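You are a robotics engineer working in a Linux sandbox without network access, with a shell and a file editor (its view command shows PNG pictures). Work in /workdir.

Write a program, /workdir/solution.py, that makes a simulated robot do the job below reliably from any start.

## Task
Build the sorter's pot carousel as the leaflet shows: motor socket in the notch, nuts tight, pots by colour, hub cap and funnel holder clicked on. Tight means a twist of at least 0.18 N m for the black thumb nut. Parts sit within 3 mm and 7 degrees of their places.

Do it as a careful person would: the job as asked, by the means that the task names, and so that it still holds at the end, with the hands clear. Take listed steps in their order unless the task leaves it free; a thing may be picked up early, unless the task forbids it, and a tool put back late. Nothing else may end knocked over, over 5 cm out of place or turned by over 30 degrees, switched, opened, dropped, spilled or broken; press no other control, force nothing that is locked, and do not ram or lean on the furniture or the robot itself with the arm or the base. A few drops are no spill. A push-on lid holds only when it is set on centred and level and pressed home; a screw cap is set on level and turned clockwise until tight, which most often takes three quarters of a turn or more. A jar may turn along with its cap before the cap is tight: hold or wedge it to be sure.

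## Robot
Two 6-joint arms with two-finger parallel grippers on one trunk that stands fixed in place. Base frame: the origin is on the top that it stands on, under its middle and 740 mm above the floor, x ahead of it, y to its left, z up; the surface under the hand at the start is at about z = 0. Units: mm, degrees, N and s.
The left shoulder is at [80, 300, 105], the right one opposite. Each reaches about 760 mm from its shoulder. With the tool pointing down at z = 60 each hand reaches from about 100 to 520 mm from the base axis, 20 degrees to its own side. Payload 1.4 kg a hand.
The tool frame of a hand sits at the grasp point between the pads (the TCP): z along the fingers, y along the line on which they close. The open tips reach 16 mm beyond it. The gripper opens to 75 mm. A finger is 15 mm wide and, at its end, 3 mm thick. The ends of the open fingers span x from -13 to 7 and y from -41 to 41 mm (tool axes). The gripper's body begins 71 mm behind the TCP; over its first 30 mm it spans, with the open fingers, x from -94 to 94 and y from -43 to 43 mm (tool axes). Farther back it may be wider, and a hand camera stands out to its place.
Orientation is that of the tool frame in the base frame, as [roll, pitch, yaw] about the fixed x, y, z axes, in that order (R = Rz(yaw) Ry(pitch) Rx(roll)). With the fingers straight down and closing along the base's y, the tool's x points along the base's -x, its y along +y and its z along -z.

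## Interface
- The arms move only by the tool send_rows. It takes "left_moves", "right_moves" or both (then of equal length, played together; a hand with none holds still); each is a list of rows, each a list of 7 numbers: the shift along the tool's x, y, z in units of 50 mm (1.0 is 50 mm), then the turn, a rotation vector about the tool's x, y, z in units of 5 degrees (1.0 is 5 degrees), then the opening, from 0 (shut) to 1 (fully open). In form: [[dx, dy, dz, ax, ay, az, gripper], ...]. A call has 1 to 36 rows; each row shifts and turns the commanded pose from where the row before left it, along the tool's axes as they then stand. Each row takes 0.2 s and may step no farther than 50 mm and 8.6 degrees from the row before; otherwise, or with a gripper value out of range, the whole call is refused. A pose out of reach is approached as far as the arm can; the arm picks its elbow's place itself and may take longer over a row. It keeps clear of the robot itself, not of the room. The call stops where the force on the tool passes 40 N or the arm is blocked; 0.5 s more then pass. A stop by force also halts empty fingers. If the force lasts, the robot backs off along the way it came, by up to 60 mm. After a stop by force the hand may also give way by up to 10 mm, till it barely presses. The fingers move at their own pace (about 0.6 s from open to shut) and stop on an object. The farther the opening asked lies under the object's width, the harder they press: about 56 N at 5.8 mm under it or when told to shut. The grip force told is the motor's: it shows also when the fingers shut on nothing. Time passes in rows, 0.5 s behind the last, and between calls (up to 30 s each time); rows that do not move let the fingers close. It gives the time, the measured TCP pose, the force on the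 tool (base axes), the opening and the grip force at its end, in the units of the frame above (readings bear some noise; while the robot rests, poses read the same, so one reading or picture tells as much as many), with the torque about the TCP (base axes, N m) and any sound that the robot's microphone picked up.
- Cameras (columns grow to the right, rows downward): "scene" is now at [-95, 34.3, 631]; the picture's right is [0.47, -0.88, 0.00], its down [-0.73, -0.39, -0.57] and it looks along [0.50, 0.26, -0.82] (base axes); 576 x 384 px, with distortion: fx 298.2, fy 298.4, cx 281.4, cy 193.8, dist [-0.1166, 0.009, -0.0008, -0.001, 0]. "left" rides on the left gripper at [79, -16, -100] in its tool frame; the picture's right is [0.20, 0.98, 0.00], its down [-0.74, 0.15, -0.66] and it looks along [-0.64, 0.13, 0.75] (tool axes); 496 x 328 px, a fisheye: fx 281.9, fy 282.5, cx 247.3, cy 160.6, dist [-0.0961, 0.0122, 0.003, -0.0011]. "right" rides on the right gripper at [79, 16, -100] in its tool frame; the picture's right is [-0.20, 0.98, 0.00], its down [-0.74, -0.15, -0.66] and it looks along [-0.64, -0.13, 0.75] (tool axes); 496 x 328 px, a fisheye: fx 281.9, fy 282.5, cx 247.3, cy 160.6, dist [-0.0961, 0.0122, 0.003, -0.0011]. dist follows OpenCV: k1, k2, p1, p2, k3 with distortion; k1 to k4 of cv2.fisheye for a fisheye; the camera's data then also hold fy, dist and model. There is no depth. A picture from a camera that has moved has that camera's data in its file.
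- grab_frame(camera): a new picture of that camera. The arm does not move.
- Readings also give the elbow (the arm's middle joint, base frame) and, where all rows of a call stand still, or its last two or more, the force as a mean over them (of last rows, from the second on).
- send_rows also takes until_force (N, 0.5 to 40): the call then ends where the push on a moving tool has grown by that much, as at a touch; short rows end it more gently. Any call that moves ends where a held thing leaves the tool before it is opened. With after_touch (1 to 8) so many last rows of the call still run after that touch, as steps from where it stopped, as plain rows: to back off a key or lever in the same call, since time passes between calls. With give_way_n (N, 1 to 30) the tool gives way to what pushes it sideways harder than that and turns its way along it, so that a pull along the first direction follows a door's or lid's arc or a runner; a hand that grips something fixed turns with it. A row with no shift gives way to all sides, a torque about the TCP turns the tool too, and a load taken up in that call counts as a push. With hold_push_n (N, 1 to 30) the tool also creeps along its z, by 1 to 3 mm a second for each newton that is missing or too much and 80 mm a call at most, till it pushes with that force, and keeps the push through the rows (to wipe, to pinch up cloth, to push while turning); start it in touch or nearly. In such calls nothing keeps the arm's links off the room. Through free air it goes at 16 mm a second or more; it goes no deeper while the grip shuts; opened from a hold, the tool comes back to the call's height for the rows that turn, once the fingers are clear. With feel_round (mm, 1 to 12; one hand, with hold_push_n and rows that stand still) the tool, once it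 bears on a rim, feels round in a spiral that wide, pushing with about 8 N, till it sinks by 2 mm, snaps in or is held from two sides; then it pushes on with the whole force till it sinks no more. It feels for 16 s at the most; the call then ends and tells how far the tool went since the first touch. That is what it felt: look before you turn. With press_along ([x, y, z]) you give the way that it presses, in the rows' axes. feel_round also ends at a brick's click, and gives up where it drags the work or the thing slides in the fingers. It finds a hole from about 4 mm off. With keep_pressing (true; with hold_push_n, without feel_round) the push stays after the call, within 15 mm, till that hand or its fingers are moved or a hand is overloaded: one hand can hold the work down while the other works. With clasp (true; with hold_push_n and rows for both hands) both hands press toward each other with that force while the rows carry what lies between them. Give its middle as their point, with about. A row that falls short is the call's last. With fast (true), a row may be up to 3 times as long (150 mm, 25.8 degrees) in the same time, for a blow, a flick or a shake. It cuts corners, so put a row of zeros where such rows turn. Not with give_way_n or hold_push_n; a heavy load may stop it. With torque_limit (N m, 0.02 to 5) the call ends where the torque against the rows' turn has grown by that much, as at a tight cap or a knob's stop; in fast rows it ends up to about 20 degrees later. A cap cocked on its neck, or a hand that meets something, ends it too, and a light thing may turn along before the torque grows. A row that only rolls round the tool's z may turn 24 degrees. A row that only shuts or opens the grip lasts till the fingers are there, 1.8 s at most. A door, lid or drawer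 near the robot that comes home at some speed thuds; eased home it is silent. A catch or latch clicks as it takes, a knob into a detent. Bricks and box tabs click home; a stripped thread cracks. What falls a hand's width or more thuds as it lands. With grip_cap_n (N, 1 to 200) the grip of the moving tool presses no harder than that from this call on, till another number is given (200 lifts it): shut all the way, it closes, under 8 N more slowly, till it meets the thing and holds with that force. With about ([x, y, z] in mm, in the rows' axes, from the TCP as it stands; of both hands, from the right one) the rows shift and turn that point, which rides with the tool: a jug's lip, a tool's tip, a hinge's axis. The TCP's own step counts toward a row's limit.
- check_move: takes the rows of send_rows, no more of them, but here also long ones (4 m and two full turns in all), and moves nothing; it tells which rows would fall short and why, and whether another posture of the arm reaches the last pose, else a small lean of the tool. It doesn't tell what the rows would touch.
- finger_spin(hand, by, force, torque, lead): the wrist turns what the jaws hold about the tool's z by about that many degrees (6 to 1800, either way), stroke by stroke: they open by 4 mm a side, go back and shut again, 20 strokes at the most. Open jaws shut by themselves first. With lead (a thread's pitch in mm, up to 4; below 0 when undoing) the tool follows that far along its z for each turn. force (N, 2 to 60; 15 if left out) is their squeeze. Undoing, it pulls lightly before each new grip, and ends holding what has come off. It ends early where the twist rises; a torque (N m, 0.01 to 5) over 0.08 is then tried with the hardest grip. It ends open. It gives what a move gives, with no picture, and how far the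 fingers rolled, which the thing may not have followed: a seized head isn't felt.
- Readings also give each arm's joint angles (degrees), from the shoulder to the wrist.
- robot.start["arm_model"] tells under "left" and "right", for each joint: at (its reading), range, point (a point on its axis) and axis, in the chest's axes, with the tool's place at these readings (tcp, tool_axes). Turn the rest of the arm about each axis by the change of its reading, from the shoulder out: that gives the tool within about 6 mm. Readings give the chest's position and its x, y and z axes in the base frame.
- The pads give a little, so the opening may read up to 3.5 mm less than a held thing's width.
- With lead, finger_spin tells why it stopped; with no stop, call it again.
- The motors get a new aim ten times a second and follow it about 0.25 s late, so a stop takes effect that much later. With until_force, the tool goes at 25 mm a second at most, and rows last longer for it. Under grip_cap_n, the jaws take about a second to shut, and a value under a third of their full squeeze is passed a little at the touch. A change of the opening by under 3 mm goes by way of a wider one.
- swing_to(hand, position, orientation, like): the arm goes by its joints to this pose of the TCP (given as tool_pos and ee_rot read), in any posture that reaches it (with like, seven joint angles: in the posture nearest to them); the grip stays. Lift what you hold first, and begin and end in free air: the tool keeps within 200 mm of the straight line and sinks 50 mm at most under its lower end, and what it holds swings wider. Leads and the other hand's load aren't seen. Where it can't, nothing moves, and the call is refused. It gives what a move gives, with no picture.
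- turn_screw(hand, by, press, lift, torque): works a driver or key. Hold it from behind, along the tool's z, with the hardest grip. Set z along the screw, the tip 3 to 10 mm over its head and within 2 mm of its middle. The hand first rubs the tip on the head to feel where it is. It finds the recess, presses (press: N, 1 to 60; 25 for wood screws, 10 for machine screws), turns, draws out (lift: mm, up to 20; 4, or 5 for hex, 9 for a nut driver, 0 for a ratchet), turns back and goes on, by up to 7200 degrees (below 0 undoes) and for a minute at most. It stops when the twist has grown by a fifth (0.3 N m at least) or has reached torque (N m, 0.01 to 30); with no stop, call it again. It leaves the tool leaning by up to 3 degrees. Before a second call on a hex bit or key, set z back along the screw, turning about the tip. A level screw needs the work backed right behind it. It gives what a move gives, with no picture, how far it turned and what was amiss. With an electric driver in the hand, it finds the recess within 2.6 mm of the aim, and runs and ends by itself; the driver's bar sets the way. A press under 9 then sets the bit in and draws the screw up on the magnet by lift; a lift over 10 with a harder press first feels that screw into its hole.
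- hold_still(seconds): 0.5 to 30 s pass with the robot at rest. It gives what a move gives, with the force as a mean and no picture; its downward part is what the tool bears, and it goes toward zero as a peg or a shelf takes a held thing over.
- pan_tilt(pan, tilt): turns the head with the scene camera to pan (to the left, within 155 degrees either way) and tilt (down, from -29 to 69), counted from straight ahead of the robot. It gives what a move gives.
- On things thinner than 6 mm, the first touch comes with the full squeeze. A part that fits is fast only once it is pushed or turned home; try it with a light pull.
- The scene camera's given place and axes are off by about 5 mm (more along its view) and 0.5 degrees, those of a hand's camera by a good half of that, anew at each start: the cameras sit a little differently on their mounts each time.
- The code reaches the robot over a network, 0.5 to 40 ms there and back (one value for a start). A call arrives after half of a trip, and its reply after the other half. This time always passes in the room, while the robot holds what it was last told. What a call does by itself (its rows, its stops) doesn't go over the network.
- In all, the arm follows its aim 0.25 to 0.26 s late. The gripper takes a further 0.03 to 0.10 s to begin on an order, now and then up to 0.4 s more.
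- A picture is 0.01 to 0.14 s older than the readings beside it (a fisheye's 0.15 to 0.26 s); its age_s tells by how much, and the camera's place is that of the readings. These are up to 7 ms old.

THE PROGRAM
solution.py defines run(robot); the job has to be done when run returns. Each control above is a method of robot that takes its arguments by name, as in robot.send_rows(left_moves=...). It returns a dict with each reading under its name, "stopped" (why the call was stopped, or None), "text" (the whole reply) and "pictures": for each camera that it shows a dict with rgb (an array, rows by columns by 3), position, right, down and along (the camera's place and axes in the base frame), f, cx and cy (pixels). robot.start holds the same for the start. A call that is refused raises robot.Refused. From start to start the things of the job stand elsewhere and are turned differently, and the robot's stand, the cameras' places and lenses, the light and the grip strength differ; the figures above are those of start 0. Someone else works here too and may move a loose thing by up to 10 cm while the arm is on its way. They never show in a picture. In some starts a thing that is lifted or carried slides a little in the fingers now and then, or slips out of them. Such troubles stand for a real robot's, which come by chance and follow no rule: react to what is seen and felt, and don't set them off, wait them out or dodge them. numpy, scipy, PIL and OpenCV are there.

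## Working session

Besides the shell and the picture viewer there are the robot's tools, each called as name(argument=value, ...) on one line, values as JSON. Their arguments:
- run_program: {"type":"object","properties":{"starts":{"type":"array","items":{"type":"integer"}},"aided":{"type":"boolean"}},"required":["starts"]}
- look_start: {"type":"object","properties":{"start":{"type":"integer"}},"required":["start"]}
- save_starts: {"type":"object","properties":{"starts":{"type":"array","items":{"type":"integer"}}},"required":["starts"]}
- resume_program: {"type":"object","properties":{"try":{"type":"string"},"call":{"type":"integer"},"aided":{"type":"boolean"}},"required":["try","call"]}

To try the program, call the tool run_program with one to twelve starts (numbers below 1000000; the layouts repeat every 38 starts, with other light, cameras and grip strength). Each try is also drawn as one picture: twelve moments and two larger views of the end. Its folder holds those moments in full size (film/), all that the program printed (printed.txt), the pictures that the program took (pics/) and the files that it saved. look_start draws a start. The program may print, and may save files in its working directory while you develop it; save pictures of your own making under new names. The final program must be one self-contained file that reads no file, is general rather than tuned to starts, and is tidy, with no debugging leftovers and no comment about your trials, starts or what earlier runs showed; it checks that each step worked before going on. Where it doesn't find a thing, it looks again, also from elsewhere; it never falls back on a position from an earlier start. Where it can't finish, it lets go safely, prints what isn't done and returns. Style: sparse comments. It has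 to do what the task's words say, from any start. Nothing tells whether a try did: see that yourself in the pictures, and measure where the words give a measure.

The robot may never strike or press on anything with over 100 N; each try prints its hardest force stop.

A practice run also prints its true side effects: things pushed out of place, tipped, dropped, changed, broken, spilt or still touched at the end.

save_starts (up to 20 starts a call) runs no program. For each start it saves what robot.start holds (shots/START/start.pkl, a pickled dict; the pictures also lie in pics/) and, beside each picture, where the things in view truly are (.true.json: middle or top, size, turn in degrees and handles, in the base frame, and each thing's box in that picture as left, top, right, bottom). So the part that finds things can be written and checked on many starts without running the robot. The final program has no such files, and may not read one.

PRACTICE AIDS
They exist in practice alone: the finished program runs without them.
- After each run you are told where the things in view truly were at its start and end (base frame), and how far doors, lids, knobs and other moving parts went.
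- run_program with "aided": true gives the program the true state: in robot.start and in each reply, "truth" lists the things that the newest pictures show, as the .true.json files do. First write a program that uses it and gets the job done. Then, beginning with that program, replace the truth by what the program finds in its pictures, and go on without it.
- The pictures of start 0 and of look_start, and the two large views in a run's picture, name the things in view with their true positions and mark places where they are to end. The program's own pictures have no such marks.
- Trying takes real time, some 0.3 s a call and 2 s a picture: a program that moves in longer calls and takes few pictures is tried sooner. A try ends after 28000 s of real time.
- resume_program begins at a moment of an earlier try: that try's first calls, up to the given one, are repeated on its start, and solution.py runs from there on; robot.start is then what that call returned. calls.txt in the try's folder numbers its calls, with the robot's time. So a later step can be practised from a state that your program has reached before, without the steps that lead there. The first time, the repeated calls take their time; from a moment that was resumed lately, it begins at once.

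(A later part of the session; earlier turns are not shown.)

```bash
cd /workdir && cat prog/30_view.py prog/40_world.py
```

```text
# ---------------------------------------------------------------- pictures

HUES = {'teal': (178, 22, 0.15, 0.4), 'orange': (20, 12, 0.45, 0.75), 'red': (356, 14, 0.35, 0.65), 'yellow': (47, 12, 0.45, 0.75),
        'green': (125, 30, 0.2, 0.5), 'blue': (222, 18, 0.4, 0.7), 'brass': (44, 14, 0.2, 0.85)}


def sample(image, uv):
    flat = uv.reshape(-1, 1, 2) if uv.ndim == 2 else uv.reshape(-1, uv.shape[-2], 2)
    if flat.size == 0:
        return np.zeros(uv.shape[:-1] + image.shape[2:])
    out = cv2.remap(image, flat.astype(np.float32), None, cv2.INTER_LINEAR, borderMode=cv2.BORDER_REPLICATE)
    return out.reshape(uv.shape[:-1] + image.shape[2:])


def cast(scene, rays):
    """Distance, paint, normal and number of the first shape that each ray meets; all in the camera's axes."""
    dist, normal = np.full(len(rays), 1e4), np.zeros((len(rays), 3))
    paint, which = np.zeros(len(rays), int), np.full(len(rays), -1)
    for k, (shape, T) in enumerate(scene):
        d, face = shape.cast(-T[:3, 3] @ T[:3, :3], rays @ T[:3, :3])
        hit = np.flatnonzero(d < dist)
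        dist[hit], paint[hit], which[hit] = d[hit], shape.paint[face[hit]], k
        normal[hit] = shape.normal[face[hit]] @ T[:3, :3].T
    return dist, paint, normal, which


class View:
    def __init__(self, camera, data):
        self.camera, self.rgb = camera, np.ascontiguousarray(data['rgb'])
        self.h, self.w = self.rgb.shape[:2]
        self.f = np.array([data['f'], data.get('fy', data['f'])], float)
        self.c = np.array([data['cx'], data['cy']], float)
        self.dist, self.fisheye = np.array(data.get('dist', np.zeros(5)), float), data.get('model') == 'fisheye'
        u, _, vt = np.linalg.svd(np.array([data['right'], data['down'], data['along']], float).T)
        self.told = frame(u @ vt, data['position'])
        rgb = cv2.GaussianBlur(self.rgb.astype(np.float32), (0, 0), 0.6)
        self.img = rgb / max(np.percentile(rgb.max(2), 80), 20).astype(np.float32)
        y = self.img @ np.float32([0.3, 0.5, 0.2])
        self.tone = np.dstack([y, (self.img[..., 0] - y) * 0.9, (self.img[..., 2] - y) * 0.9])
        self.hsv = cv2.cvtColor(self.img + np.float32(0.02), cv2.COLOR_RGB2HSV)
        self.open = np.ones((self.h, self.w), np.float32)
        if self.fisheye:
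            self.open[norm(np.dstack(np.mgrid[:self.h, :self.w][::-1]) - self.c, axis=2) > 262] = 0
        self.keys = {}

    def pixels(self, P):
        """Pixels of points in the camera's axes."""
        x, y, z, k = P[..., 0], P[..., 1], P[..., 2], self.dist
        if self.fisheye:
            r = np.hypot(x, y) + 1e-9
            t = np.arctan2(r, z)
            s = np.minimum(t, 1.45) ** 2
            g = t * (1 + s * (k[0] + s * (k[1] + s * (k[2] + s * k[3])))) / r
            return np.stack([x * g, y * g], -1) * self.f + self.c
        x, y = x / np.maximum(z, 1.0), y / np.maximum(z, 1.0)
        s = np.minimum(x * x + y * y, 3.0)
        g = 1 + s * (k[0] + s * (k[1] + s * k[4]))
        return np.stack([x * g + 2 * k[2] * x * y + k[3] * (s + 2 * x * x),
                         y * g + 2 * k[3] * x * y + k[2] * (s + 2 * y * y)], -1) * self.f + self.c

    def rays(self, uv):
        target = (np.asarray(uv, float) - self.c) / self.f
        v = target.copy()
        for _ in range(8):
            r = norm(v, axis=-1, keepdims=True) + 1e-9
            d = np.concatenate([v / r * np.sin(r), np.cos(r)] if self.fisheye else [v, np.ones_like(r)], -1)
            v = v + 1.15 * (target - (self.pixels(d) - self.c) / self.f)
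        return unit(d)

    def shows(self, uv, rim=3):
        inside = np.all((uv > rim) & (uv < (self.w - 1 - rim, self.h - 1 - rim)), -1)
        return inside & (sample(self.open, np.clip(uv, -9, 999)) > 0.9)

    def key(self, paint):
        """How much each pixel looks like the paint, 0 to 1; None for a paint with no colour of its own."""
        if paint not in self.keys:
            h, s, v = np.moveaxis(self.hsv, 2, 0)
            key = None
            if paint in HUES:
                hue, width, pale, full = HUES[paint]
                key = ramp(np.abs(wrap(h - hue)), 1.3 * width, 0.7 * width) * ramp(s, pale, full)
            elif paint == 'black':
                key = ramp(v, 0.55, 0.35) * ramp(s * v, 0.2, 0.12)
            elif paint == 'dark':
                key = ramp(v, 0.85, 0.25)
            self.keys[paint] = None if key is None else key.astype(np.float32)
        return self.keys[paint]

    def outline(self, shape, T, others=(), most=300):
        """Points on the edges of a shape that should show here: place, direction, and the paints to either side."""
        eye = inv(T)[:3, 3]
        front = shape.facing(eye)[shape.sides]
        e = np.flatnonzero((front[:, 0] != front[:, 1]) | (shape.sharp & front[:, 0]))
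        A, B = shape.ends[e, 0], shape.ends[e, 1]
        mid = (A + B) / 2 - eye
        run = np.r_[0, np.cumsum(norm(np.cross(B - A, mid), axis=1) / (mid * mid).sum(1) * self.f[0])]
        at = np.arange(0.7, run[-1], np.clip(run[-1] / most / 3, 1.5, 12))
        k = np.searchsorted(run, at) - 1
        P, along = A[k] + (B - A)[k] * ((at - run[k]) / np.diff(run)[k])[:, None], unit(B - A)[k]
        C = apply(T, P)
        ok = self.shows(self.pixels(C)) & (C[:, 2] > 10)
        P, C, along = P[ok], C[ok], along[ok]
        ray = unit(C)
        across = unit(np.cross(ray, along @ T[:3, :3].T)) / self.f[0]
        hits = cast([(shape, T), *others], np.vstack([ray + across * s for s in (-0.03, 0.03, -1.2, 1.2)]))
        dist, paint, normal, which = (a.reshape(4, len(P), *a.shape[1:]) for a in hits)
        dist = dist - norm(C, axis=1)
        ok = (np.abs(dist[:2].min(0)) < 1.2) & (dist[2:].min(0) > -12) & ((paint[0] != paint[1]) | (paint[2] == paint[3]))
        for a, b in ((0, 1), (2, 3)):
            apart = (which[a] != which[b]) & (paint[a] == PAINTS.index('plain'))
            ok &= (paint[a] != paint[b]) | apart | ((normal[a] * normal[b]).sum(1) < 0.8)
        ok = np.flatnonzero(ok)
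        ok = ok[::max(1, round(len(ok) / most))]
        return P[ok], along[ok], paint[2:].T[ok]

    def traces(self, T, P, along):
        """Pixels of edge points, the edges' normals, and the slopes along these with a twist of the shape."""
        C = apply(T, P)
        uv = self.pixels(C)
        D = np.stack([(self.pixels(C + 0.01 * T[:3, k]) - uv) / 0.01 for k in range(3)], 2)
        n = unit(np.einsum('nij,nj->ni', D, along))[:, ::-1] * (-1, 1)
        g = np.einsum('ni,nij->nj', n, D)
        return uv, n, np.c_[g, np.radians(np.cross(P, g))]

    def contrasts(self, paints):
        """For each coloured paint on just one side of edge points: its key, those points, and that side."""
        for p in np.unique(paints):
            side = (paints[:, 0] == p).astype(float) - (paints[:, 1] == p)
            if self.key(PAINTS[p]) is not None and side.any():
                yield self.key(PAINTS[p]), side != 0, side[side != 0]

    def match(self, uv, n, paints, sigma):
        """Offsets along the normals to the likeliest edges, their strengths, and which of them have a colour."""
        reach = int(2.5 * sigma) + 2
        s = np.arange(-2 * reach - 6, 2 * reach + 7) / 2
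        line, beside = uv[:, None] + s[:, None] * n[:, None], n[:, None, ::-1] * (-1, 1)
        tone = sum(sample(self.tone, line + beside * k) for k in (-1.0, 0.0, 1.0)) / 3
        power = norm(tone[:, 8:-4] - tone[:, 4:-8], axis=2)
        gate, keyed = np.zeros(power.shape), np.zeros(len(n), bool)
        for key, m, side in self.contrasts(paints):
            k = sample(key, line[m])
            change = (k[:, 1:-11] + k[:, 3:-9] - k[:, 9:-3] - k[:, 11:-1]) / 2 * side[:, None]
            gate[m], keyed = np.maximum(gate[m], ramp(change, 0.05, 0.4)), keyed | m
        gate[~keyed] = 1
        peak = (power[:, 1:-1] >= power[:, :-2]) & (power[:, 1:-1] > power[:, 2:]) & self.shows(line[:, 7:-7], 1)
        value = (power / (power + 0.1) * gate * ramp(power, 0.015, 0.04))[:, 1:-1] * peak
        i, k = np.arange(len(n)), np.argmax(value * np.exp(-0.5 * (s[7:-7] / (sigma + 1)) ** 2), 1)
        a, b, c = power[i, k], power[i, k + 1], power[i, k + 2]
        return s[k + 7] + 0.25 * np.clip((c - a) / (2 * b - a - c + 1e-6), -1, 1), value[i, k], keyed

    def best_shifts(self, uv, n, paints, spread, count):
        """Shifts in the picture, within a covariance, that lay the edge points on the most contrast."""
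        reach = min(3 * np.sqrt(np.diag(spread).max()) + 2, 90)
        step = max(1.0, reach / 18)
        grid = np.dstack(np.meshgrid(*[np.arange(-reach, reach + 0.1, step)] * 2))
        few = slice(None, None, max(1, len(uv) // 130))
        spots, n, paints = grid.reshape(-1, 1, 2) + uv[few], n[few], paints[few]
        gap = n * max(1.5, step)

        def change(image, m):
            image = cv2.GaussianBlur(image, (0, 0), 0.6 * step)
            return sample(image, spots[:, m] - gap[m]) - sample(image, spots[:, m] + gap[m])

        power = norm(change(self.tone, slice(None)), axis=2)
        value = 0.3 * power / (power + 0.15)
        for key, m, side in self.contrasts(paints):
            value[:, m] += change(key, m) * side
        value = (value * self.shows(spots)).mean(1).reshape(grid.shape[:2])
        value = (value - np.median(value)) * np.exp(-0.06 * ((grid @ inv(spread + np.eye(2))) * grid).sum(2))
        peaks = value >= cv2.dilate(value, np.ones((5, 5)))
        return grid[peaks][np.argsort(-value[peaks])[:count]]

    def refine(self, shape, T, prior, others=(), only=None):
        """Fits a shape's pose to the edges, from a guess with a covariance; None if too little of it shows."""
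        def edges(y):
            P, along, paints = self.outline(shape, T @ twist(y), others)
            m = slice(None) if only is None else only(P, paints)
            return P[m], along[m], paints[m]

        first = edges(np.zeros(6))
        if len(first[0]) < 12:
            return None
        uv, n, J = self.traces(T, *first[:2])
        sigma, starts, centre = np.sqrt(((J @ prior) * J).sum(1).mean()), [np.zeros(6)], first[0].mean(0)
        if sigma > 2.5:
            at = self.pixels(apply(T, centre))
            D = np.array([self.pixels(apply(T @ twist(0.01 * e), centre)) - at for e in np.eye(6)]).T / 0.01
            gain = prior @ D.T @ inv(D @ prior @ D.T + 0.1 * np.eye(2))
            starts = [gain @ s for s in self.best_shifts(uv, n, first[2], D @ prior @ D.T, 2)]
            sigma = np.sqrt(((J @ (prior - gain @ D @ prior)) * J).sum(1).mean() + (sigma / 6) ** 2)
        fits = [Fit(self, T, y, prior, edges, np.clip(sigma, 1.2, 7)) for y in starts]
        return max(fits, key=lambda fit: fit.score - 0.004 * fit.surprise)


class Fit:
    """A pose T in the camera's axes, the information that the picture gives on it, and how well the edges agree."""

    def __init__(self, view, T, y, prior, edges, sigma):
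        self.T, self.score, self.surprise, self.count = T, 0.0, 0.0, 0
        for k, s in enumerate(np.r_[np.geomspace(sigma, 1.0, 3 + int(sigma)), 0.8, 0.8]):
            if k % 3 == 0:
                P, along, paints = edges(y)
                if len(P) < 12:
                    return
            uv, n, J = view.traces(T @ twist(y), P, along)
            d, strength, keyed = view.match(uv, n, paints, s)
            w = strength * np.where(keyed, 1, 0.5) / (1 + (d / (0.7 * s)) ** 2) / (0.9 * s) ** 2
            J = np.c_[J, (paints[:, 1] == 0).astype(float) - (paints[:, 0] == 0)]
            H, b = J.T @ (J * w[:, None]), J.T @ (d * w)
            swell = H[:6, 6] / (H[6, 6] + 0.3 ** -2)
            H, b = H[:6, :6] - np.outer(swell, H[6, :6]), b[:6] - swell * b[6]
            step = np.linalg.solve(np.eye(6) + prior @ H, prior @ b - y)
            y = y + step
        hit = ramp(np.abs(d), 1.8, 0.8) * ramp(strength, 0.08, 0.3)
        self.T, self.H, self.b, self.count = T @ twist(y), H, b - H @ step, len(P)
        self.score = np.average(hit, weights=np.where(keyed, 1, 0.3))
        self.surprise = y @ np.linalg.solve(prior + 1e-6 * np.eye(6), y)


# ---------------------------------------------------------------- the estimate of arms, cameras and parts

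PLAY = np.array([0.15, 0.13, 0.13, 0.17, 0.17, 0.22])
OFFSETS = np.array([0.6, 0.7, 0.7, 2.5, 2.0, 2.8])
FLEX = np.array([0, 0.04, 0.03, 0.55, 0.45, 0])


class Trouble(Exception):
    pass


class Node:
    """A pose T from a parent (a node, a hand or None for the room), and six numbers of the state that correct it."""

    def __init__(self, index, name=None, kind=None):
        self.at, self.name, self.kind = slice(index, index + 6), name, kind
        self.parent = self.T = None
        self.done = False


class World:
    """One Kalman filter: per arm the joints' offsets, flex and play; then the cameras' and the parts' poses."""

    def __init__(self):
        self.arm = {'left': 0, 'right': 18}
        self.cameras = {name: Node(36 + 6 * k) for k, name in enumerate([*SIDE, 'scene'])}
        self.feet = {'left': Node(54), 'right': Node(60)}
        self.parts = {name: Node(66 + 6 * k, name, kind) for k, (name, kind) in enumerate(KINDS.items())}
        self.x = np.zeros(66 + 6 * len(KINDS))
        self.P = np.zeros((len(self.x),) * 2)
        self.q, self.opening = {}, {}
        for hand, k in self.arm.items():
            self.x[k + 6:k + 12] = FLEX
            self.P[k:k + 18, k:k + 18] = np.diag(np.r_[OFFSETS, 0.4 * FLEX, PLAY] ** 2)
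            self.put(self.feet[hand], shift(60, 300 * SIDE[hand], 0), (10, 8, 5, 0.4, 0.4, 0.01))
            self.x[self.feet[hand].at] = 0, 0, 0, 0, -0.95, 0
            self.put(self.cameras[hand], camera_mount(hand), (1.7, 1.7, 3.3, 0.2, 0.2, 0.2), hand)
        self.put(self.cameras['scene'], np.eye(4), (3.5, 3.5, 7, 0.4, 0.4, 0.4))

    def known(self):
        return [part for part in self.parts.values() if part.T is not None]

    def held(self, hand):
        return next((part for part in self.known() if part.parent == hand), None)

    def put(self, node, T, sigma, parent=None):
        node.T, node.parent = T, parent
        self.x[node.at] = self.P[node.at] = self.P[:, node.at] = 0
        self.loosen(node, sigma)

    def loosen(self, node, sigma):
        """Adds doubt about a node's pose, along and about its parent's axes."""
        R = np.kron(np.eye(2), node.T[:3, :3])
        self.P[node.at, node.at] += R.T @ np.diag(np.square(sigma)) @ R

    def renewed(self, hand, q):
        """The state's slice for an arm's play, and the share of it that is new once the arm has moved to q."""
        moved = np.abs(q - self.q.get(hand, q))
        fresh = np.minimum(0.5 * np.minimum(np.maximum(moved - 0.08, 0) / 0.6, 1) + moved.max() / 40, 1)
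        return slice(self.arm[hand] + 12, self.arm[hand] + 18), fresh

    def read(self, hand, q, opening):
        play, fresh = self.renewed(hand, q)
        keep = np.sqrt(1 - fresh)
        self.x[play] *= keep
        self.P[play] *= keep[:, None]
        self.P[:, play] *= keep
        self.P[play, play] += np.diag(fresh * PLAY ** 2)
        self.q[hand], self.opening[hand] = q, opening

    def errors(self, hand, q):
        """The matrix that gives true minus read joint angles from the state."""
        part, E = self.held(hand), np.zeros((6, len(self.x)))
        torque = gravity(hand, q, part.kind.mass if part else 0.0)
        E[:, self.arm[hand]:self.arm[hand] + 18] = np.c_[np.eye(6), np.diag(torque), np.eye(6)]
        return E

    def true_joints(self, hand, q=None):
        q = self.q[hand] if q is None else q
        return q + self.errors(hand, q) @ self.x

    def joints(self, hand, T):
        """The readings at which the tool will truly be at T."""
        q, x = ik(hand, inv(self.root(hand)) @ T), self.x.copy()
        if np.isnan(q).any():
            raise Trouble('a pose is out of reach')
        guess = q - self.errors(hand, q) @ x
        play, fresh = self.renewed(hand, guess)
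        x[play] *= np.sqrt(1 - fresh)
        return q - self.errors(hand, guess) @ x

    def root(self, hand):
        return self.pose(self.feet[hand]) @ inv(self.feet[hand].T)

    def link(self, node):
        """A node's pose in the room, and its twist for a change of the state."""
        if node is None:
            return np.eye(4), np.zeros((6, len(self.x)))
        if isinstance(node, str):
            E, root = self.errors(node, self.q[node]), self.root(node)
            q = self.q[node] + E @ self.x
            return root @ fk(node, q), self.link(self.feet[node])[1] + adjoint(root) @ jacobian(node, q, 0) @ E
        T, B = self.link(node.parent)
        T = T @ node.T @ twist(self.x[node.at])
        B[:, node.at] += adjoint(T)
        return T, B

    def pose(self, node):
        if isinstance(node, str):
            return self.root(node) @ fk(node, self.true_joints(node))
        return np.eye(4) if node is None else self.pose(node.parent) @ node.T @ twist(self.x[node.at])

    def between(self, a, b):
        """The pose of b from a, and its twist in b's axes for a change of the state."""
        (A, Ba), (B, Bb) = self.link(a), self.link(b)
        return inv(A) @ B, adjoint(inv(B)) @ (Bb - Ba)

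    def attach(self, node, parent):
        T, B = self.between(parent, node)
        self.P[node.at] = B @ self.P
        self.P[:, node.at] = self.P @ B.T
        node.T, node.parent, self.x[node.at] = T, parent, 0

    def update(self, a, b, T, H, push=np.zeros(6)):
        """Takes in that b lies at T from a, with the information H."""
        before = self.x.copy()
        for _ in range(3):
            now, B = self.between(a, b)
            PB = self.P @ B.T
            gain = PB @ inv(np.eye(6) + H @ B @ PB)
            self.x = before + gain @ (H @ (untwist(inv(now) @ T) + B @ (self.x - before)) + push)
        self.P -= gain @ H @ PB.T
        self.P = (self.P + self.P.T) / 2

    def tie(self, a, b, T, sigma):
        """Takes in that b lies at T from a, with these doubts along and about a's axes."""
        R = np.kron(np.eye(2), T[:3, :3])
        self.update(a, b, T, R.T @ np.diag(1 / np.square(sigma)) @ R)

    def centre(self, part, hand, point):
        """Takes in that the shut fingers have brought a point of the part, and its axis, into their middle."""
        T = self.between(hand, part)[0]
        n = T[1, :3]
        J = np.array([np.r_[n, np.radians(np.cross(point, n))] / 0.3, np.r_[0, 0, 0, np.cross((0, 0, 1), n)] / 1.5])
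        off = np.array([apply(T, point)[1] / 0.3, np.degrees(n[2]) / 1.5])
        self.update(hand, part, T, J.T @ J, -J.T @ off)

    def camera(self, view):
        node = self.cameras[view.camera]
        if view.camera == 'scene':
            node.T = view.told
        return node

    def scene(self, view, without=()):
        """The shapes that may hide things in a view, in its camera's axes."""
        back = inv(self.pose(self.camera(view)))
        shapes = [(part.kind.shape, back @ self.pose(part)) for part in self.known()
                  if part not in without and part.name != 'leaflet' and 'tray' not in part.name]
        if view.camera in SIDE:
            tool, half = back @ self.pose(view.camera), self.opening[view.camera] / 2
            shapes += [(PALM, tool)] + [(FINGERS[s], tool @ shift(0, s * half, 0)) for s in FINGERS]
        return shapes

    def take_in(self, view, node, fit, doubt):
        soften = inv(np.eye(6) + fit.H @ np.diag(np.square(doubt)))
        self.update(self.camera(view), node, fit.T, soften @ fit.H, soften @ fit.b)

    def see(self, view, part, stray=None, loose=None):
        """Corrects the estimate by a part's edges, if they show where they should or where loose may have strayed."""
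        T, B = self.between(self.camera(view), part)
        others, loose = self.scene(view, [part]), loose or part
        doubt = np.array([2, 2, 2, 1, 1, 1] if part.kind.rough else [0.15] * 6)
        prior = B @ self.P @ B.T + np.diag(doubt ** 2)
        fit = view.refine(part.kind.shape, T, prior, others)
        score = fit.score if fit and fit.surprise < 30 else 0.0
        if stray is not None and score < 0.8:
            D = B[:, loose.at] @ np.kron(np.eye(2), loose.T[:3, :3]).T * stray
            wide = view.refine(part.kind.shape, T, prior + D @ D.T, others)
            if wide and wide.surprise < 30 and wide.count > 45 and wide.score > max(score + 0.08, 0.58):
                fit, score = wide, wide.score
                self.loosen(loose, stray)
        if score < (0.6 if stray is None else 0.5) or fit.count < 25:
            return None
        self.take_in(view, part, fit, doubt)
        return fit

    def see_fingers(self, view):
        """Finds the camera's true place on the hand from the outline of the open fingers."""
        hand, half = view.camera, self.opening[view.camera] / 2
        pair = Shape([(FINGERS[s].faces.reshape(-1, 4, 4, 3) + (0, s * half, 0), FINGERS[s].paint.reshape(-1, 4))
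                      for s in FINGERS])
        T, B = self.between(self.cameras[hand], hand)
        doubt = np.array([0.25, 0.15, 0.25, 0.2, 0.2, 0.2])
        fit = view.refine(pair, T, B @ self.P @ B.T + np.diag(doubt ** 2),
                          only=lambda P, paints: (paints.min(1) == 0) & (P[:, 2] > -34))
        if fit is None or fit.score < 0.7:
            return False
        self.take_in(view, hand, fit, doubt)
        return True
```

```bash
cd /workdir && cat prog/50_plan.py prog/60_arm.py
```

```text
# ---------------------------------------------------------------- clearance and paths

def finger_balls():
    rows = np.array([(-72, 3, -85, 3, 27), (-38, 7, -54.5, 2.7, 18), (-11, 7, -30, 1, 7), (4, 7, -16, 0, 4.3), (16, 7, -7, 0, 3)])
    balls = []
    for z in (14.5, 10, 4, -3, -11, -20, -30, -42, -55, -67):
        front, back, inner, outer = (np.interp(z, rows[:, 0], rows[:, k]) for k in range(1, 5))
        r = (outer - inner) / 2
        balls += [(x, inner + r, z, r) for x in np.linspace(back + r, front - r, 3 if z > 12 else 4 if z > 0 else 5)]
    return np.array(balls)


def solid_balls(solids):
    balls = []
    for *centre, hx, hy, hz, corner in solids:
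        r = min(hx, hy, hz, 8)
        axes = [np.linspace(r - h, h - r, 1 + int(np.ceil(2 * (h - r) / 13))) for h in (hx, hy, hz)]
        P = np.stack(np.meshgrid(*axes), -1).reshape(-1, 3)
        if corner:
            P[:, :2] *= np.minimum(1, (hx - r) / (norm(P[:, :2], axis=1, keepdims=True) + 1e-9))
        balls.append(np.c_[P + centre, np.full(len(P), r)])
    return np.vstack(balls)


FINGER_BALLS = finger_balls()
LINK_BALLS = {4: [(0, 0, 0, 46), (-35, 0, 0, 42), (30, 0, 0, 38)], 3: [(0, 0, 0, 48)],
              2: [(0, 0, 0, 52), (-45, 0, 45, 48), (-60, 0, 110, 38), (-60, 0, 175, 38)],
              1: [(0, 0, z, 42) for z in (70, 130, 195)]}
FIXED = [drum(42, 0, 800, -20, 0), drum(58, 0, 45, -20, 0), box(700, 800, -2000, 2000, 0, 900)]
FIXED += [s for y in (-300, 300) for s in (drum(47, 0, 150, 60, y), box(22, 98, y - 102, y + 102, 0, 8))]
UPPER_ARM = [0, 0, 132, 32, 40, 150, 20]
TYPICAL = np.array([0, 20, 95, 55, 90, 0.0])
PARKED = np.array([-40, -25, 85, 80, 90, 0.0])


def hand_balls(hand, opening):
    s, finger = SIDE[hand], FINGER_BALLS + (0, opening / 2, 0, 0)
    body = [(x, y, -83, 14) for x in (-80, -56, -32, -9) for y in (-31, 0, 31)]
    body += [(-44, 0, -122, 40), (-80, 0, -105, 20), (80, -16 * s, -108, 20), (45, -12 * s, -118, 9), (15, -8 * s, -122, 9)]
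    return np.vstack([finger, finger * (1, -1, 1, 1), body])


def arm_balls(frames):
    balls = [(apply(frames[k], np.array(b, float)[:, :3]), np.array(b)[:, 3]) for k, b in LINK_BALLS.items()]
    return np.concatenate([b[0] for b in balls], -2), np.concatenate([b[1] for b in balls])


def box_distance(Q, solids):
    """Signed distance of points, given from the solids' middles in their axes."""
    corner = solids[..., 6]
    x, y, z = (np.abs(Q[..., k]) - solids[..., 3 + k] for k in range(3))
    x, y = x + corner, y + corner
    flat = np.sqrt(np.maximum(x, 0) ** 2 + np.maximum(y, 0) ** 2) + np.minimum(np.maximum(x, y), 0) - corner
    return np.sqrt(np.maximum(flat, 0) ** 2 + np.maximum(z, 0) ** 2) + np.minimum(np.maximum(flat, z), 0)


class Room:
    """What one arm has to keep clear of, as things stand now."""

    def __init__(self, world, hand, without=()):
        self.world, self.hand, self.root = world, hand, world.root(hand)
        self.offset = world.true_joints(hand, TYPICAL) - TYPICAL
        things = [(np.eye(4), np.array(FIXED, float))]
        things += [(world.pose(p), p.kind.solids) for p in world.known() if p not in without and p.parent != hand]
        self.solids = np.vstack([s for _, s in things]).astype(np.float32)
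        self.back = np.array([inv(T @ shift(*s[:3])) for T, solids in things for s in solids], np.float32)
        other = 'left' if hand == 'right' else 'right'
        frames = [world.root(other) @ T for T in chain(other, world.true_joints(other))]
        P, r = arm_balls(frames)
        grip = np.array([(-10, 0, -10, 45), (-35, 0, -70, 75), (70, 0, -108, 38)], float)
        self.other = np.vstack([np.c_[P, r], np.c_[apply(frames[6], grip[:, :3]), grip[:, 3]]])

    def joints(self, T):
        return ik(self.hand, inv(self.root) @ T) - self.offset

    def tool(self, q):
        return self.root @ fk(self.hand, q + self.offset)

    def distance(self, P, among=slice(None), within=60):
        """Distance of points P[group, point] to the nearest solid, where that lies within so many mm."""
        P, back, solids = P.astype(np.float32), self.back[among], self.solids[among]
        middle = P.mean(1)
        near = box_distance(np.einsum('mij,nj->nmi', back[:, :3, :3], middle) + back[:, :3, 3], solids)
        i, m = np.nonzero(near < norm(P - middle[:, None], axis=2).max(1)[:, None] + within)
        out = np.full(P.shape[:2], 200, np.float32)
        if len(i):
            d = box_distance(apply(back[m], P[i]), solids[m, None])
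            starts = np.flatnonzero(np.diff(i, prepend=-1))
            out[i[starts]] = np.minimum.reduceat(d, starts)
        return out

    def clearance(self, q, opening, load=None):
        """The least gaps, at these joint angles, of the finger tips and of all else; load is balls in the tool's axes."""
        frames = [self.root @ T for T in chain(self.hand, np.atleast_2d(q) + self.offset)]
        balls = hand_balls(self.hand, opening)
        tips = balls[:, 2] > 0
        if load is not None:
            balls, tips = np.vstack([balls, load]), np.r_[tips, np.ones(len(load), bool)]
        P = apply(frames[6], balls[:, :3])
        own = box_distance(apply(inv(frames[1]), P) - UPPER_ARM[:3], np.array(UPPER_ARM)) - 8
        gap = np.minimum(np.minimum(self.distance(P), P[..., 2]), own) - balls[:, 3]
        A, r = arm_balls(frames)
        arm = np.minimum(self.distance(A, slice(len(FIXED), None), 80), A[..., 2]) - r
        arm[:, :-3] = np.minimum(arm[:, :-3], self.distance(A[:, :-3], slice(len(FIXED)), 80) - r[:-3])
        A, r = np.concatenate([A, P[:, ::3]], 1), np.r_[r, balls[::3, 3] + 10]
        other = (norm(A[:, :, None] - self.other[:, :3], axis=3) - self.other[:, 3]).min(2) - r - 15
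        return gap[:, tips].min(1), np.min([gap[:, ~tips].min(1), arm.min(1), other.min(1)], 0)

    def path(self, start, goal, opening, load=None, margin=22.0):
        """Joint waypoints that keep a margin, which shrinks near the two ends to what these have."""
        ends = np.array([start, goal])
        tips, gaps = self.tool(ends)[:, :3, 3], np.min(self.clearance(ends, opening, load), 0) - 1.5
        rng = np.random.default_rng(0)

        def free(a, b):
            q = a + (b - a) * np.linspace(0, 1, 2 + int(np.abs((b - a) * (1, 1, 1, 0.6, 0.5, 0.4)).max() / 1.5))[:, None]
            for part in (q[2::5], q):
                if len(part):
                    away = norm(self.tool(part)[:, None, :3, 3] - tips, axis=2)
                    need = np.minimum((gaps + 0.22 * np.maximum(away - 8, 0)).min(1), margin)
                    if np.any(np.min(self.clearance(part, opening, load), 0) < need):
                        return False
            return True

        def lifted(q):
            if rng.random() < 0.5:
                back = shift(0, 0, rng.uniform(20, 110)) @ self.tool(q) @ shift(0, 0, -rng.uniform(0, 50))
                if slack(self.joints(back)) > 2:
                    return self.joints(back)
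            step = rng.uniform((-8, -35, -30, -25, -12, -20), (8, 3, 15, 25, 12, 20)) * rng.uniform(0.2, 1.5)
            return np.clip(q + step, LOW + 3, HIGH - 3)

        if free(start, goal):
            return [goal]
        trees = [[[start]], [[goal]]]
        for k in range(500):
            mine, theirs = trees[k % 2], trees[1 - k % 2]
            branch = mine[rng.integers(len(mine)) if k > 40 else 0]
            q = lifted(branch[-1])
            if k > 60 and k % 3 == 0:
                q = q + (theirs[0][0] - q) * rng.uniform(0, 1, 6) * (1, 0, 0, 0, 1, 1)
            if free(branch[-1], q):
                mine.append(branch + [q])
                for twig in sorted(theirs, key=lambda t: norm(t[-1] - q))[:3]:
                    if free(q, twig[-1]):
                        way = (mine[-1] + twig[::-1])[::-1 if k % 2 else 1]
                        for i in range(len(way) - 2, 0, -1):
                            if free(way[i - 1], way[i + 1]):
                                del way[i]
                        return way[1:]
        return None


def strain(q):
    """A cost for postures near a joint's limit, a stretched elbow or a wrist over the shoulder."""
    ease = np.minimum(q - LOW, HIGH - q)
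    cost = (np.maximum(9 - ease, 0) ** 2).sum(-1) / 40 + np.maximum(45 - q[..., 2], 0) ** 2 / 400
    cost = cost + (np.maximum(np.abs(q[..., 4] - 90) - 20, 0) / 25) ** 2 + (q[..., 5] / 200) ** 2 + (q[..., 0] / 200) ** 2
    return np.where((slack(q) > 2.5) & (np.abs(q[..., 4] - 90) < 72), cost, np.inf)


def squeeze(tips, rest):
    """A cost for narrow gaps at the finger tips and elsewhere."""
    cost = np.maximum(4 - tips, 0) ** 2 / 12 + np.maximum(14 - rest, 0) ** 2 / 40
    return np.where((tips > 0.2) & (rest > 1.5), cost, np.inf)


# ---------------------------------------------------------------- grasps and their sequence

SEATS = {'motor': shift(0, 0, 21), 'plate': shift(0, 0, 61), 'first nut': shift(50, 0, 67), 'second nut': shift(-50, 0, 67),
         'turntable': shift(0, 0, 87), 'cap': shift(0, 0, 109),
         **{f'{c} pot': rz(a) @ shift(59, 0, 91) for c, a in COLOURS.items()},
         'holder': shift(112, 0, 171), 'funnel': shift(59, 0, 145.4)}
GATES = {'motor': [13.4], 'plate': [57, 26, 12.4], 'nut': [6.5], 'turntable': [20], 'cap': [9], 'pot': [7.2],
         'holder': [15.3], 'funnel': [32]}
SPREAD = 16


def sort_of(part):
    return part.name.split()[-1]


class Grasps:
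    """All grasps of a part; those that its symmetry makes alike share a family."""

    def __init__(self, part):
        self.part, period = part, 360 // (part.kind.turns or 24)
        rows = [(grip, azimuth, lean) for grip in part.kind.grips for azimuth in grip.azimuths for lean in grip.leans]
        self.grip, self.lean = [row[0] for row in rows], np.array([row[2] for row in rows], float)
        self.pose = np.array([grip.pose(azimuth, lean) for grip, azimuth, lean in rows])
        self.cost = np.minimum(np.abs(self.lean) / 24, 2) ** 2 + np.array([grip.cost for grip in self.grip])
        keys = [(part.kind.grips.index(grip), azimuth % period, lean) for grip, azimuth, lean in rows]
        self.family = np.unique(keys, axis=0, return_inverse=True)[1].ravel()
        self.opening = np.array([min(grip.width + SPREAD, 75) for grip in self.grip])

    def costs(self, room, T, rise, check=True):
        """The cost of each grasp with the part at T, and at rise mm over it."""
        tool = T[..., None, :, :] @ self.pose
        q = [room.joints(P) for P in (tool, shift(0, 0, rise) @ tool, tool @ shift(0, 0, -22))]
        cost = strain(q[0]) + 0.3 * strain(q[1]) + 0.1 * strain(q[2]) + self.cost
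        cost = np.where(tool[..., 2, 2] < -0.2, cost, np.inf)
        for k in range(3 if check else 0):
            for opening in np.unique(self.opening):
                ok = np.isfinite(cost) & (self.opening == opening)
                if ok.any():
                    cost[ok] += squeeze(*room.clearance(q[k][ok], opening)) * (1 if k == 0 else 0.3)
        return cost

    def best(self, cost):
        """The least cost in each family."""
        order = np.argsort(self.family, kind='stable')
        return np.minimum.reduceat(cost[..., order], np.flatnonzero(np.diff(self.family[order], prepend=-1)), -1)


def resting(kind, T, floor):
    """The pose T, raised or lowered till the part touches the floor."""
    return shift(0, 0, floor - apply(T, kind.shape.points)[..., 2].min(-1)) @ T


def floor_at(world, p):
    trays = [world.pose(t) for t in world.known() if 'tray' in t.name]
    return 4.0 if any(np.all(np.abs(apply(inv(T), np.r_[p[:2], 0])[:2]) < (138, 143)) for T in trays) else 0.0


def staging(world, room, part):
    """Poses to put a part down in on its way, the poses that it then rests in, and what each costs."""
    kind, ys = part.kind, [world.pose(p)[1, 3] for p in world.known() if 'tray' in p.name or p.name == 'base']
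    walls = (room.solids[:, 5] != 2) | (room.solids[:, 3] < 100)
    grid = np.mgrid[110:471:10, min(ys) - 120:max(ys) + 120:10].reshape(2, -1).T
    gap = room.distance(np.c_[grid, np.full(len(grid), 8.0)][:, None], walls, 150)[:, 0]
    spots, poses = [], []
    for k in np.argsort(np.abs(grid[:, 1]) / 15 - np.minimum(gap, kind.shape.radius + 25)):
        if gap[k] > kind.shape.points[:, 1].max() + 8 and len(spots) < 22 and all(norm(grid[k] - s) > 50 for s in spots):
            spots.append(grid[k])
    for p in spots:
        for yaw in range(0, 360 // (kind.turns or 24), 15):
            T = resting(kind, shift(*p, 0) @ rz(yaw) @ shift(*-kind.shape.middle), floor_at(world, p))
            poses.append((T, T, 3.0 if part.name == 'funnel' else 0.0))
        if part.name == 'funnel' and tilt(world.pose(part)) > 30:
            for yaw in range(0, 360, 20):
                lying, tipped = (resting(kind, shift(*p, 0) @ rz(yaw) @ ry(a) @ shift(0, 0, -23), floor_at(world, p))
                                 for a in (68, 100))
                poses += [(lying, lying, 1.0), (tipped, lying, 4.0)]
    if not poses:
        raise Trouble(f'there is no room to put the {part.name} down')
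    put, get, extra = (np.array(column) for column in zip(*poses))
    balls = solid_balls(kind.solids)
    gap = (room.distance(apply(put, balls[:, :3]), walls) - balls[:, 3]).min(1)
    return put, get, np.where(gap > 5, extra + np.maximum(20 - gap, 0) / 8, np.inf)


def next_leg(world, part, goal, barred=()):
    """The hand, the grasp and the pose to bring the part to next: the goal, or a stop on the way to it."""
    grasps, now, rise = Grasps(part), world.pose(part), GATES[sort_of(part)][0] + 6
    rooms = [Room(world, hand, [part]) for hand in SIDE]
    for room in rooms:
        room.other = room.other + (0, 0, 1e4, 0)
    pick = np.array([grasps.costs(room, now, 20) for room in rooms])
    for hand, tool in barred:
        alike = norm((now @ grasps.pose - tool)[:, :3, :3], axis=(1, 2)) < 0.3
        pick[list(SIDE).index(hand), alike] += 8
    first = grasps.best(pick)
    last = grasps.best(np.array([grasps.costs(room, goal, rise) for room in rooms]))
    total, stop = first + last, None
    if total.min() > 5:
        put, get, extra = staging(world, rooms[0], part)
        down, up = (np.stack([grasps.best(grasps.costs(room, T, 20, False)) for room in rooms], 1) for T in (put, get))
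        checked = set()
        while True:
            one = (up + last).min((1, 2)) + extra + 5
            onward = (down + one[:, None, None]).min(0)
            two = (up + onward).min((1, 2)) + extra + 5
            ways = first + down + np.minimum(one, two)[:, None, None]
            k = int(np.argmin(ways.min((1, 2))))
            if ways[k].min() >= total.min():
                break
            todo = {k}
            if two[k] < one[k]:
                family = np.unravel_index(np.argmin(up[k] + onward), onward.shape)
                todo.add(int(np.argmin(down[:, family[0], family[1]] + one)))
            if todo <= checked:
                total, stop = ways[k], put[k]
                break
            for k in todo - checked:
                down[k], up[k] = ([grasps.best(grasps.costs(room, T[k], 20)) for room in rooms] for T in (put, get))
            checked |= todo
    if not np.isfinite(total.min()):
        raise Trouble(f'no grasp brings the {part.name} to its place')
    h, family = np.unravel_index(np.argmin(total), total.shape)
    k = int(np.argmin(np.where(grasps.family == family, pick[h], np.inf)))
    return list(SIDE)[h], grasps.grip[k], grasps.pose[k], stop, total.min()


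# ---------------------------------------------------------------- moving a soft arm

STIFFNESS = np.radians([80, 80, 80, 10, 10, 10])
FRICTION = np.array([0.3, 0.5, 0.6, 0.5, 0.35, 0.5])
ROCKING = (2.0, 2.0, -1.7, -1.7, 1.3, 1.3, -1.0, -1.0, 0.7, 0)


def take_readings(world, reply):
    for hand in SIDE:
        q = np.delete(reply[f'{hand}_joint angles'], 2)
        p = fk(hand, q)[:3, 3]
        J = jacobian(hand, q, p)[:3]
        finer = J.T @ np.linalg.solve(J @ J.T + 2 * np.eye(3), reply[f'{hand}_tool_pos'] - p)
        world.read(hand, q + finer, reply[f'{hand}_opening'])


class Arm:
    """Keeps track of the commanded joint angles (aim), and of how far they have to lead the read ones (sag)."""

    def __init__(self, robot, world, hand):
        self.robot, self.world, self.hand = robot, world, hand
        self.aim, self.bias, self.opening, self.adrift = self.q, np.zeros(6), 75.0, True
        self.reply = robot.start

    @property
    def q(self):
        return self.world.q[self.hand]

    def sag(self, q):
        part = self.world.held(self.hand)
        return self.bias - (gravity(self.hand, q, part.kind.mass if part else 0) - gravity(self.hand, q, 0)) / STIFFNESS

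    def note(self, reply):
        self.reply = reply
        take_readings(self.world, reply)

    def send(self, aims, rest=0, **options):
        """One row to each aim, or more where the step is long. Tells whether all rows ran."""
        poses, last = [fk(self.hand, self.aim)], self.aim
        for aim in np.clip([*aims, *[aims[-1] if len(aims) else last] * rest], LOW + 0.3, HIGH - 0.3):
            step = untwist(inv(poses[-1]) @ fk(self.hand, aim))
            n = 1 + int(max(norm(step[:3]) / 46, norm(step[3:]) / 8))
            poses += list(fk(self.hand, np.linspace(last, aim, n + 1)[1:]))
            last = aim
        rows = [[*(untwist(inv(A) @ B) / (50, 50, 50, 5, 5, 5)).tolist(), self.opening / 75] for A, B in zip(poses, poses[1:])]
        for k in range(0, len(rows), 36):
            self.note(self.robot.send_rows(**{f'{self.hand}_moves': rows[k:k + 36]}, **options))
            if self.reply['stopped'] or 'short' in self.reply['text']:
                self.aim, self.adrift = self.q + self.sag(self.q), True
                return False
        self.aim = last
        return True

    def glide(self, waypoints, pace=1.0):
        """Aims that take the joints through the waypoints, with a lead for sag and friction."""
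        aims, last = [], self.q
        for q in waypoints:
            poses = fk(self.hand, np.linspace(last, q, 9))
            steps = np.array([untwist(D) for D in inv(poses[:-1]) @ poses[1:]])
            n = 1 + int(8 * max(norm(steps[:, :3], axis=1).max() / 30, norm(steps[:, 3:], axis=1).max() / 5.3) / pace)
            t, lead = np.linspace(0, 1, n + 1)[1:, None], 0.8 * FRICTION * np.clip((q - last) / 0.4, -1, 1)
            aims += [p + self.sag(p) + lead for p in last + (q - last) * (t - 0.07 * np.sin(2 * np.pi * t))]
            last = q
        return aims

    def miss(self, q):
        """The TCP's shift from where it is at these readings."""
        return fk(self.hand, self.q)[:3, 3] - fk(self.hand, q)[:3, 3]

    def settle(self, way, pace=1.0, tolerance=1.5, tries=3):
        """Goes along the waypoints, then rocks the joints ever less so that friction leaves them at the last one."""
        aims, q = self.glide(way, pace), way[-1]
        for _ in range(tries):
            aims += [q + self.sag(q) + k * FRICTION * (1, 1, -1, 1, -1, 1) for k in ROCKING]
            if not self.send(aims, rest=1):
                return False
            aims, self.bias = [], self.bias + np.clip(q - self.q, -1, 1) * np.where(np.abs(q - self.q) > 0.3, 0.8, 0.4)
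            if norm(self.miss(q) * (1, 1, 0.5)) < tolerance:
                break
        return True

    def pushing(self, q, point, force, torque=(0, 0, 0)):
        """The aim that makes a point of the tool bear on something with this force and torque at the readings q."""
        J = jacobian(self.hand, q, point)
        return q + self.sag(q) + (np.degrees(J[:3]).T @ force / 1000 + J[3:].T @ torque) / STIFFNESS

    def grip(self, opening):
        self.opening = opening
        return self.send([], rest=2)

    def swing(self, aim):
        """Sets the aim outright, which makes it known again."""
        T = fk(self.hand, aim)
        try:
            self.note(self.robot.swing_to(hand=self.hand, position=T[:3, 3].tolist(), like=np.insert(aim, 2, 0).tolist(),
                                          orientation=Rotation.from_matrix(T[:3, :3]).as_euler('xyz', degrees=True).tolist()))
        except self.robot.Refused:
            return False
        self.adrift = bool(self.reply['stopped'])
        self.aim = self.q + self.sag(self.q) if self.adrift else aim
        return not self.adrift
```

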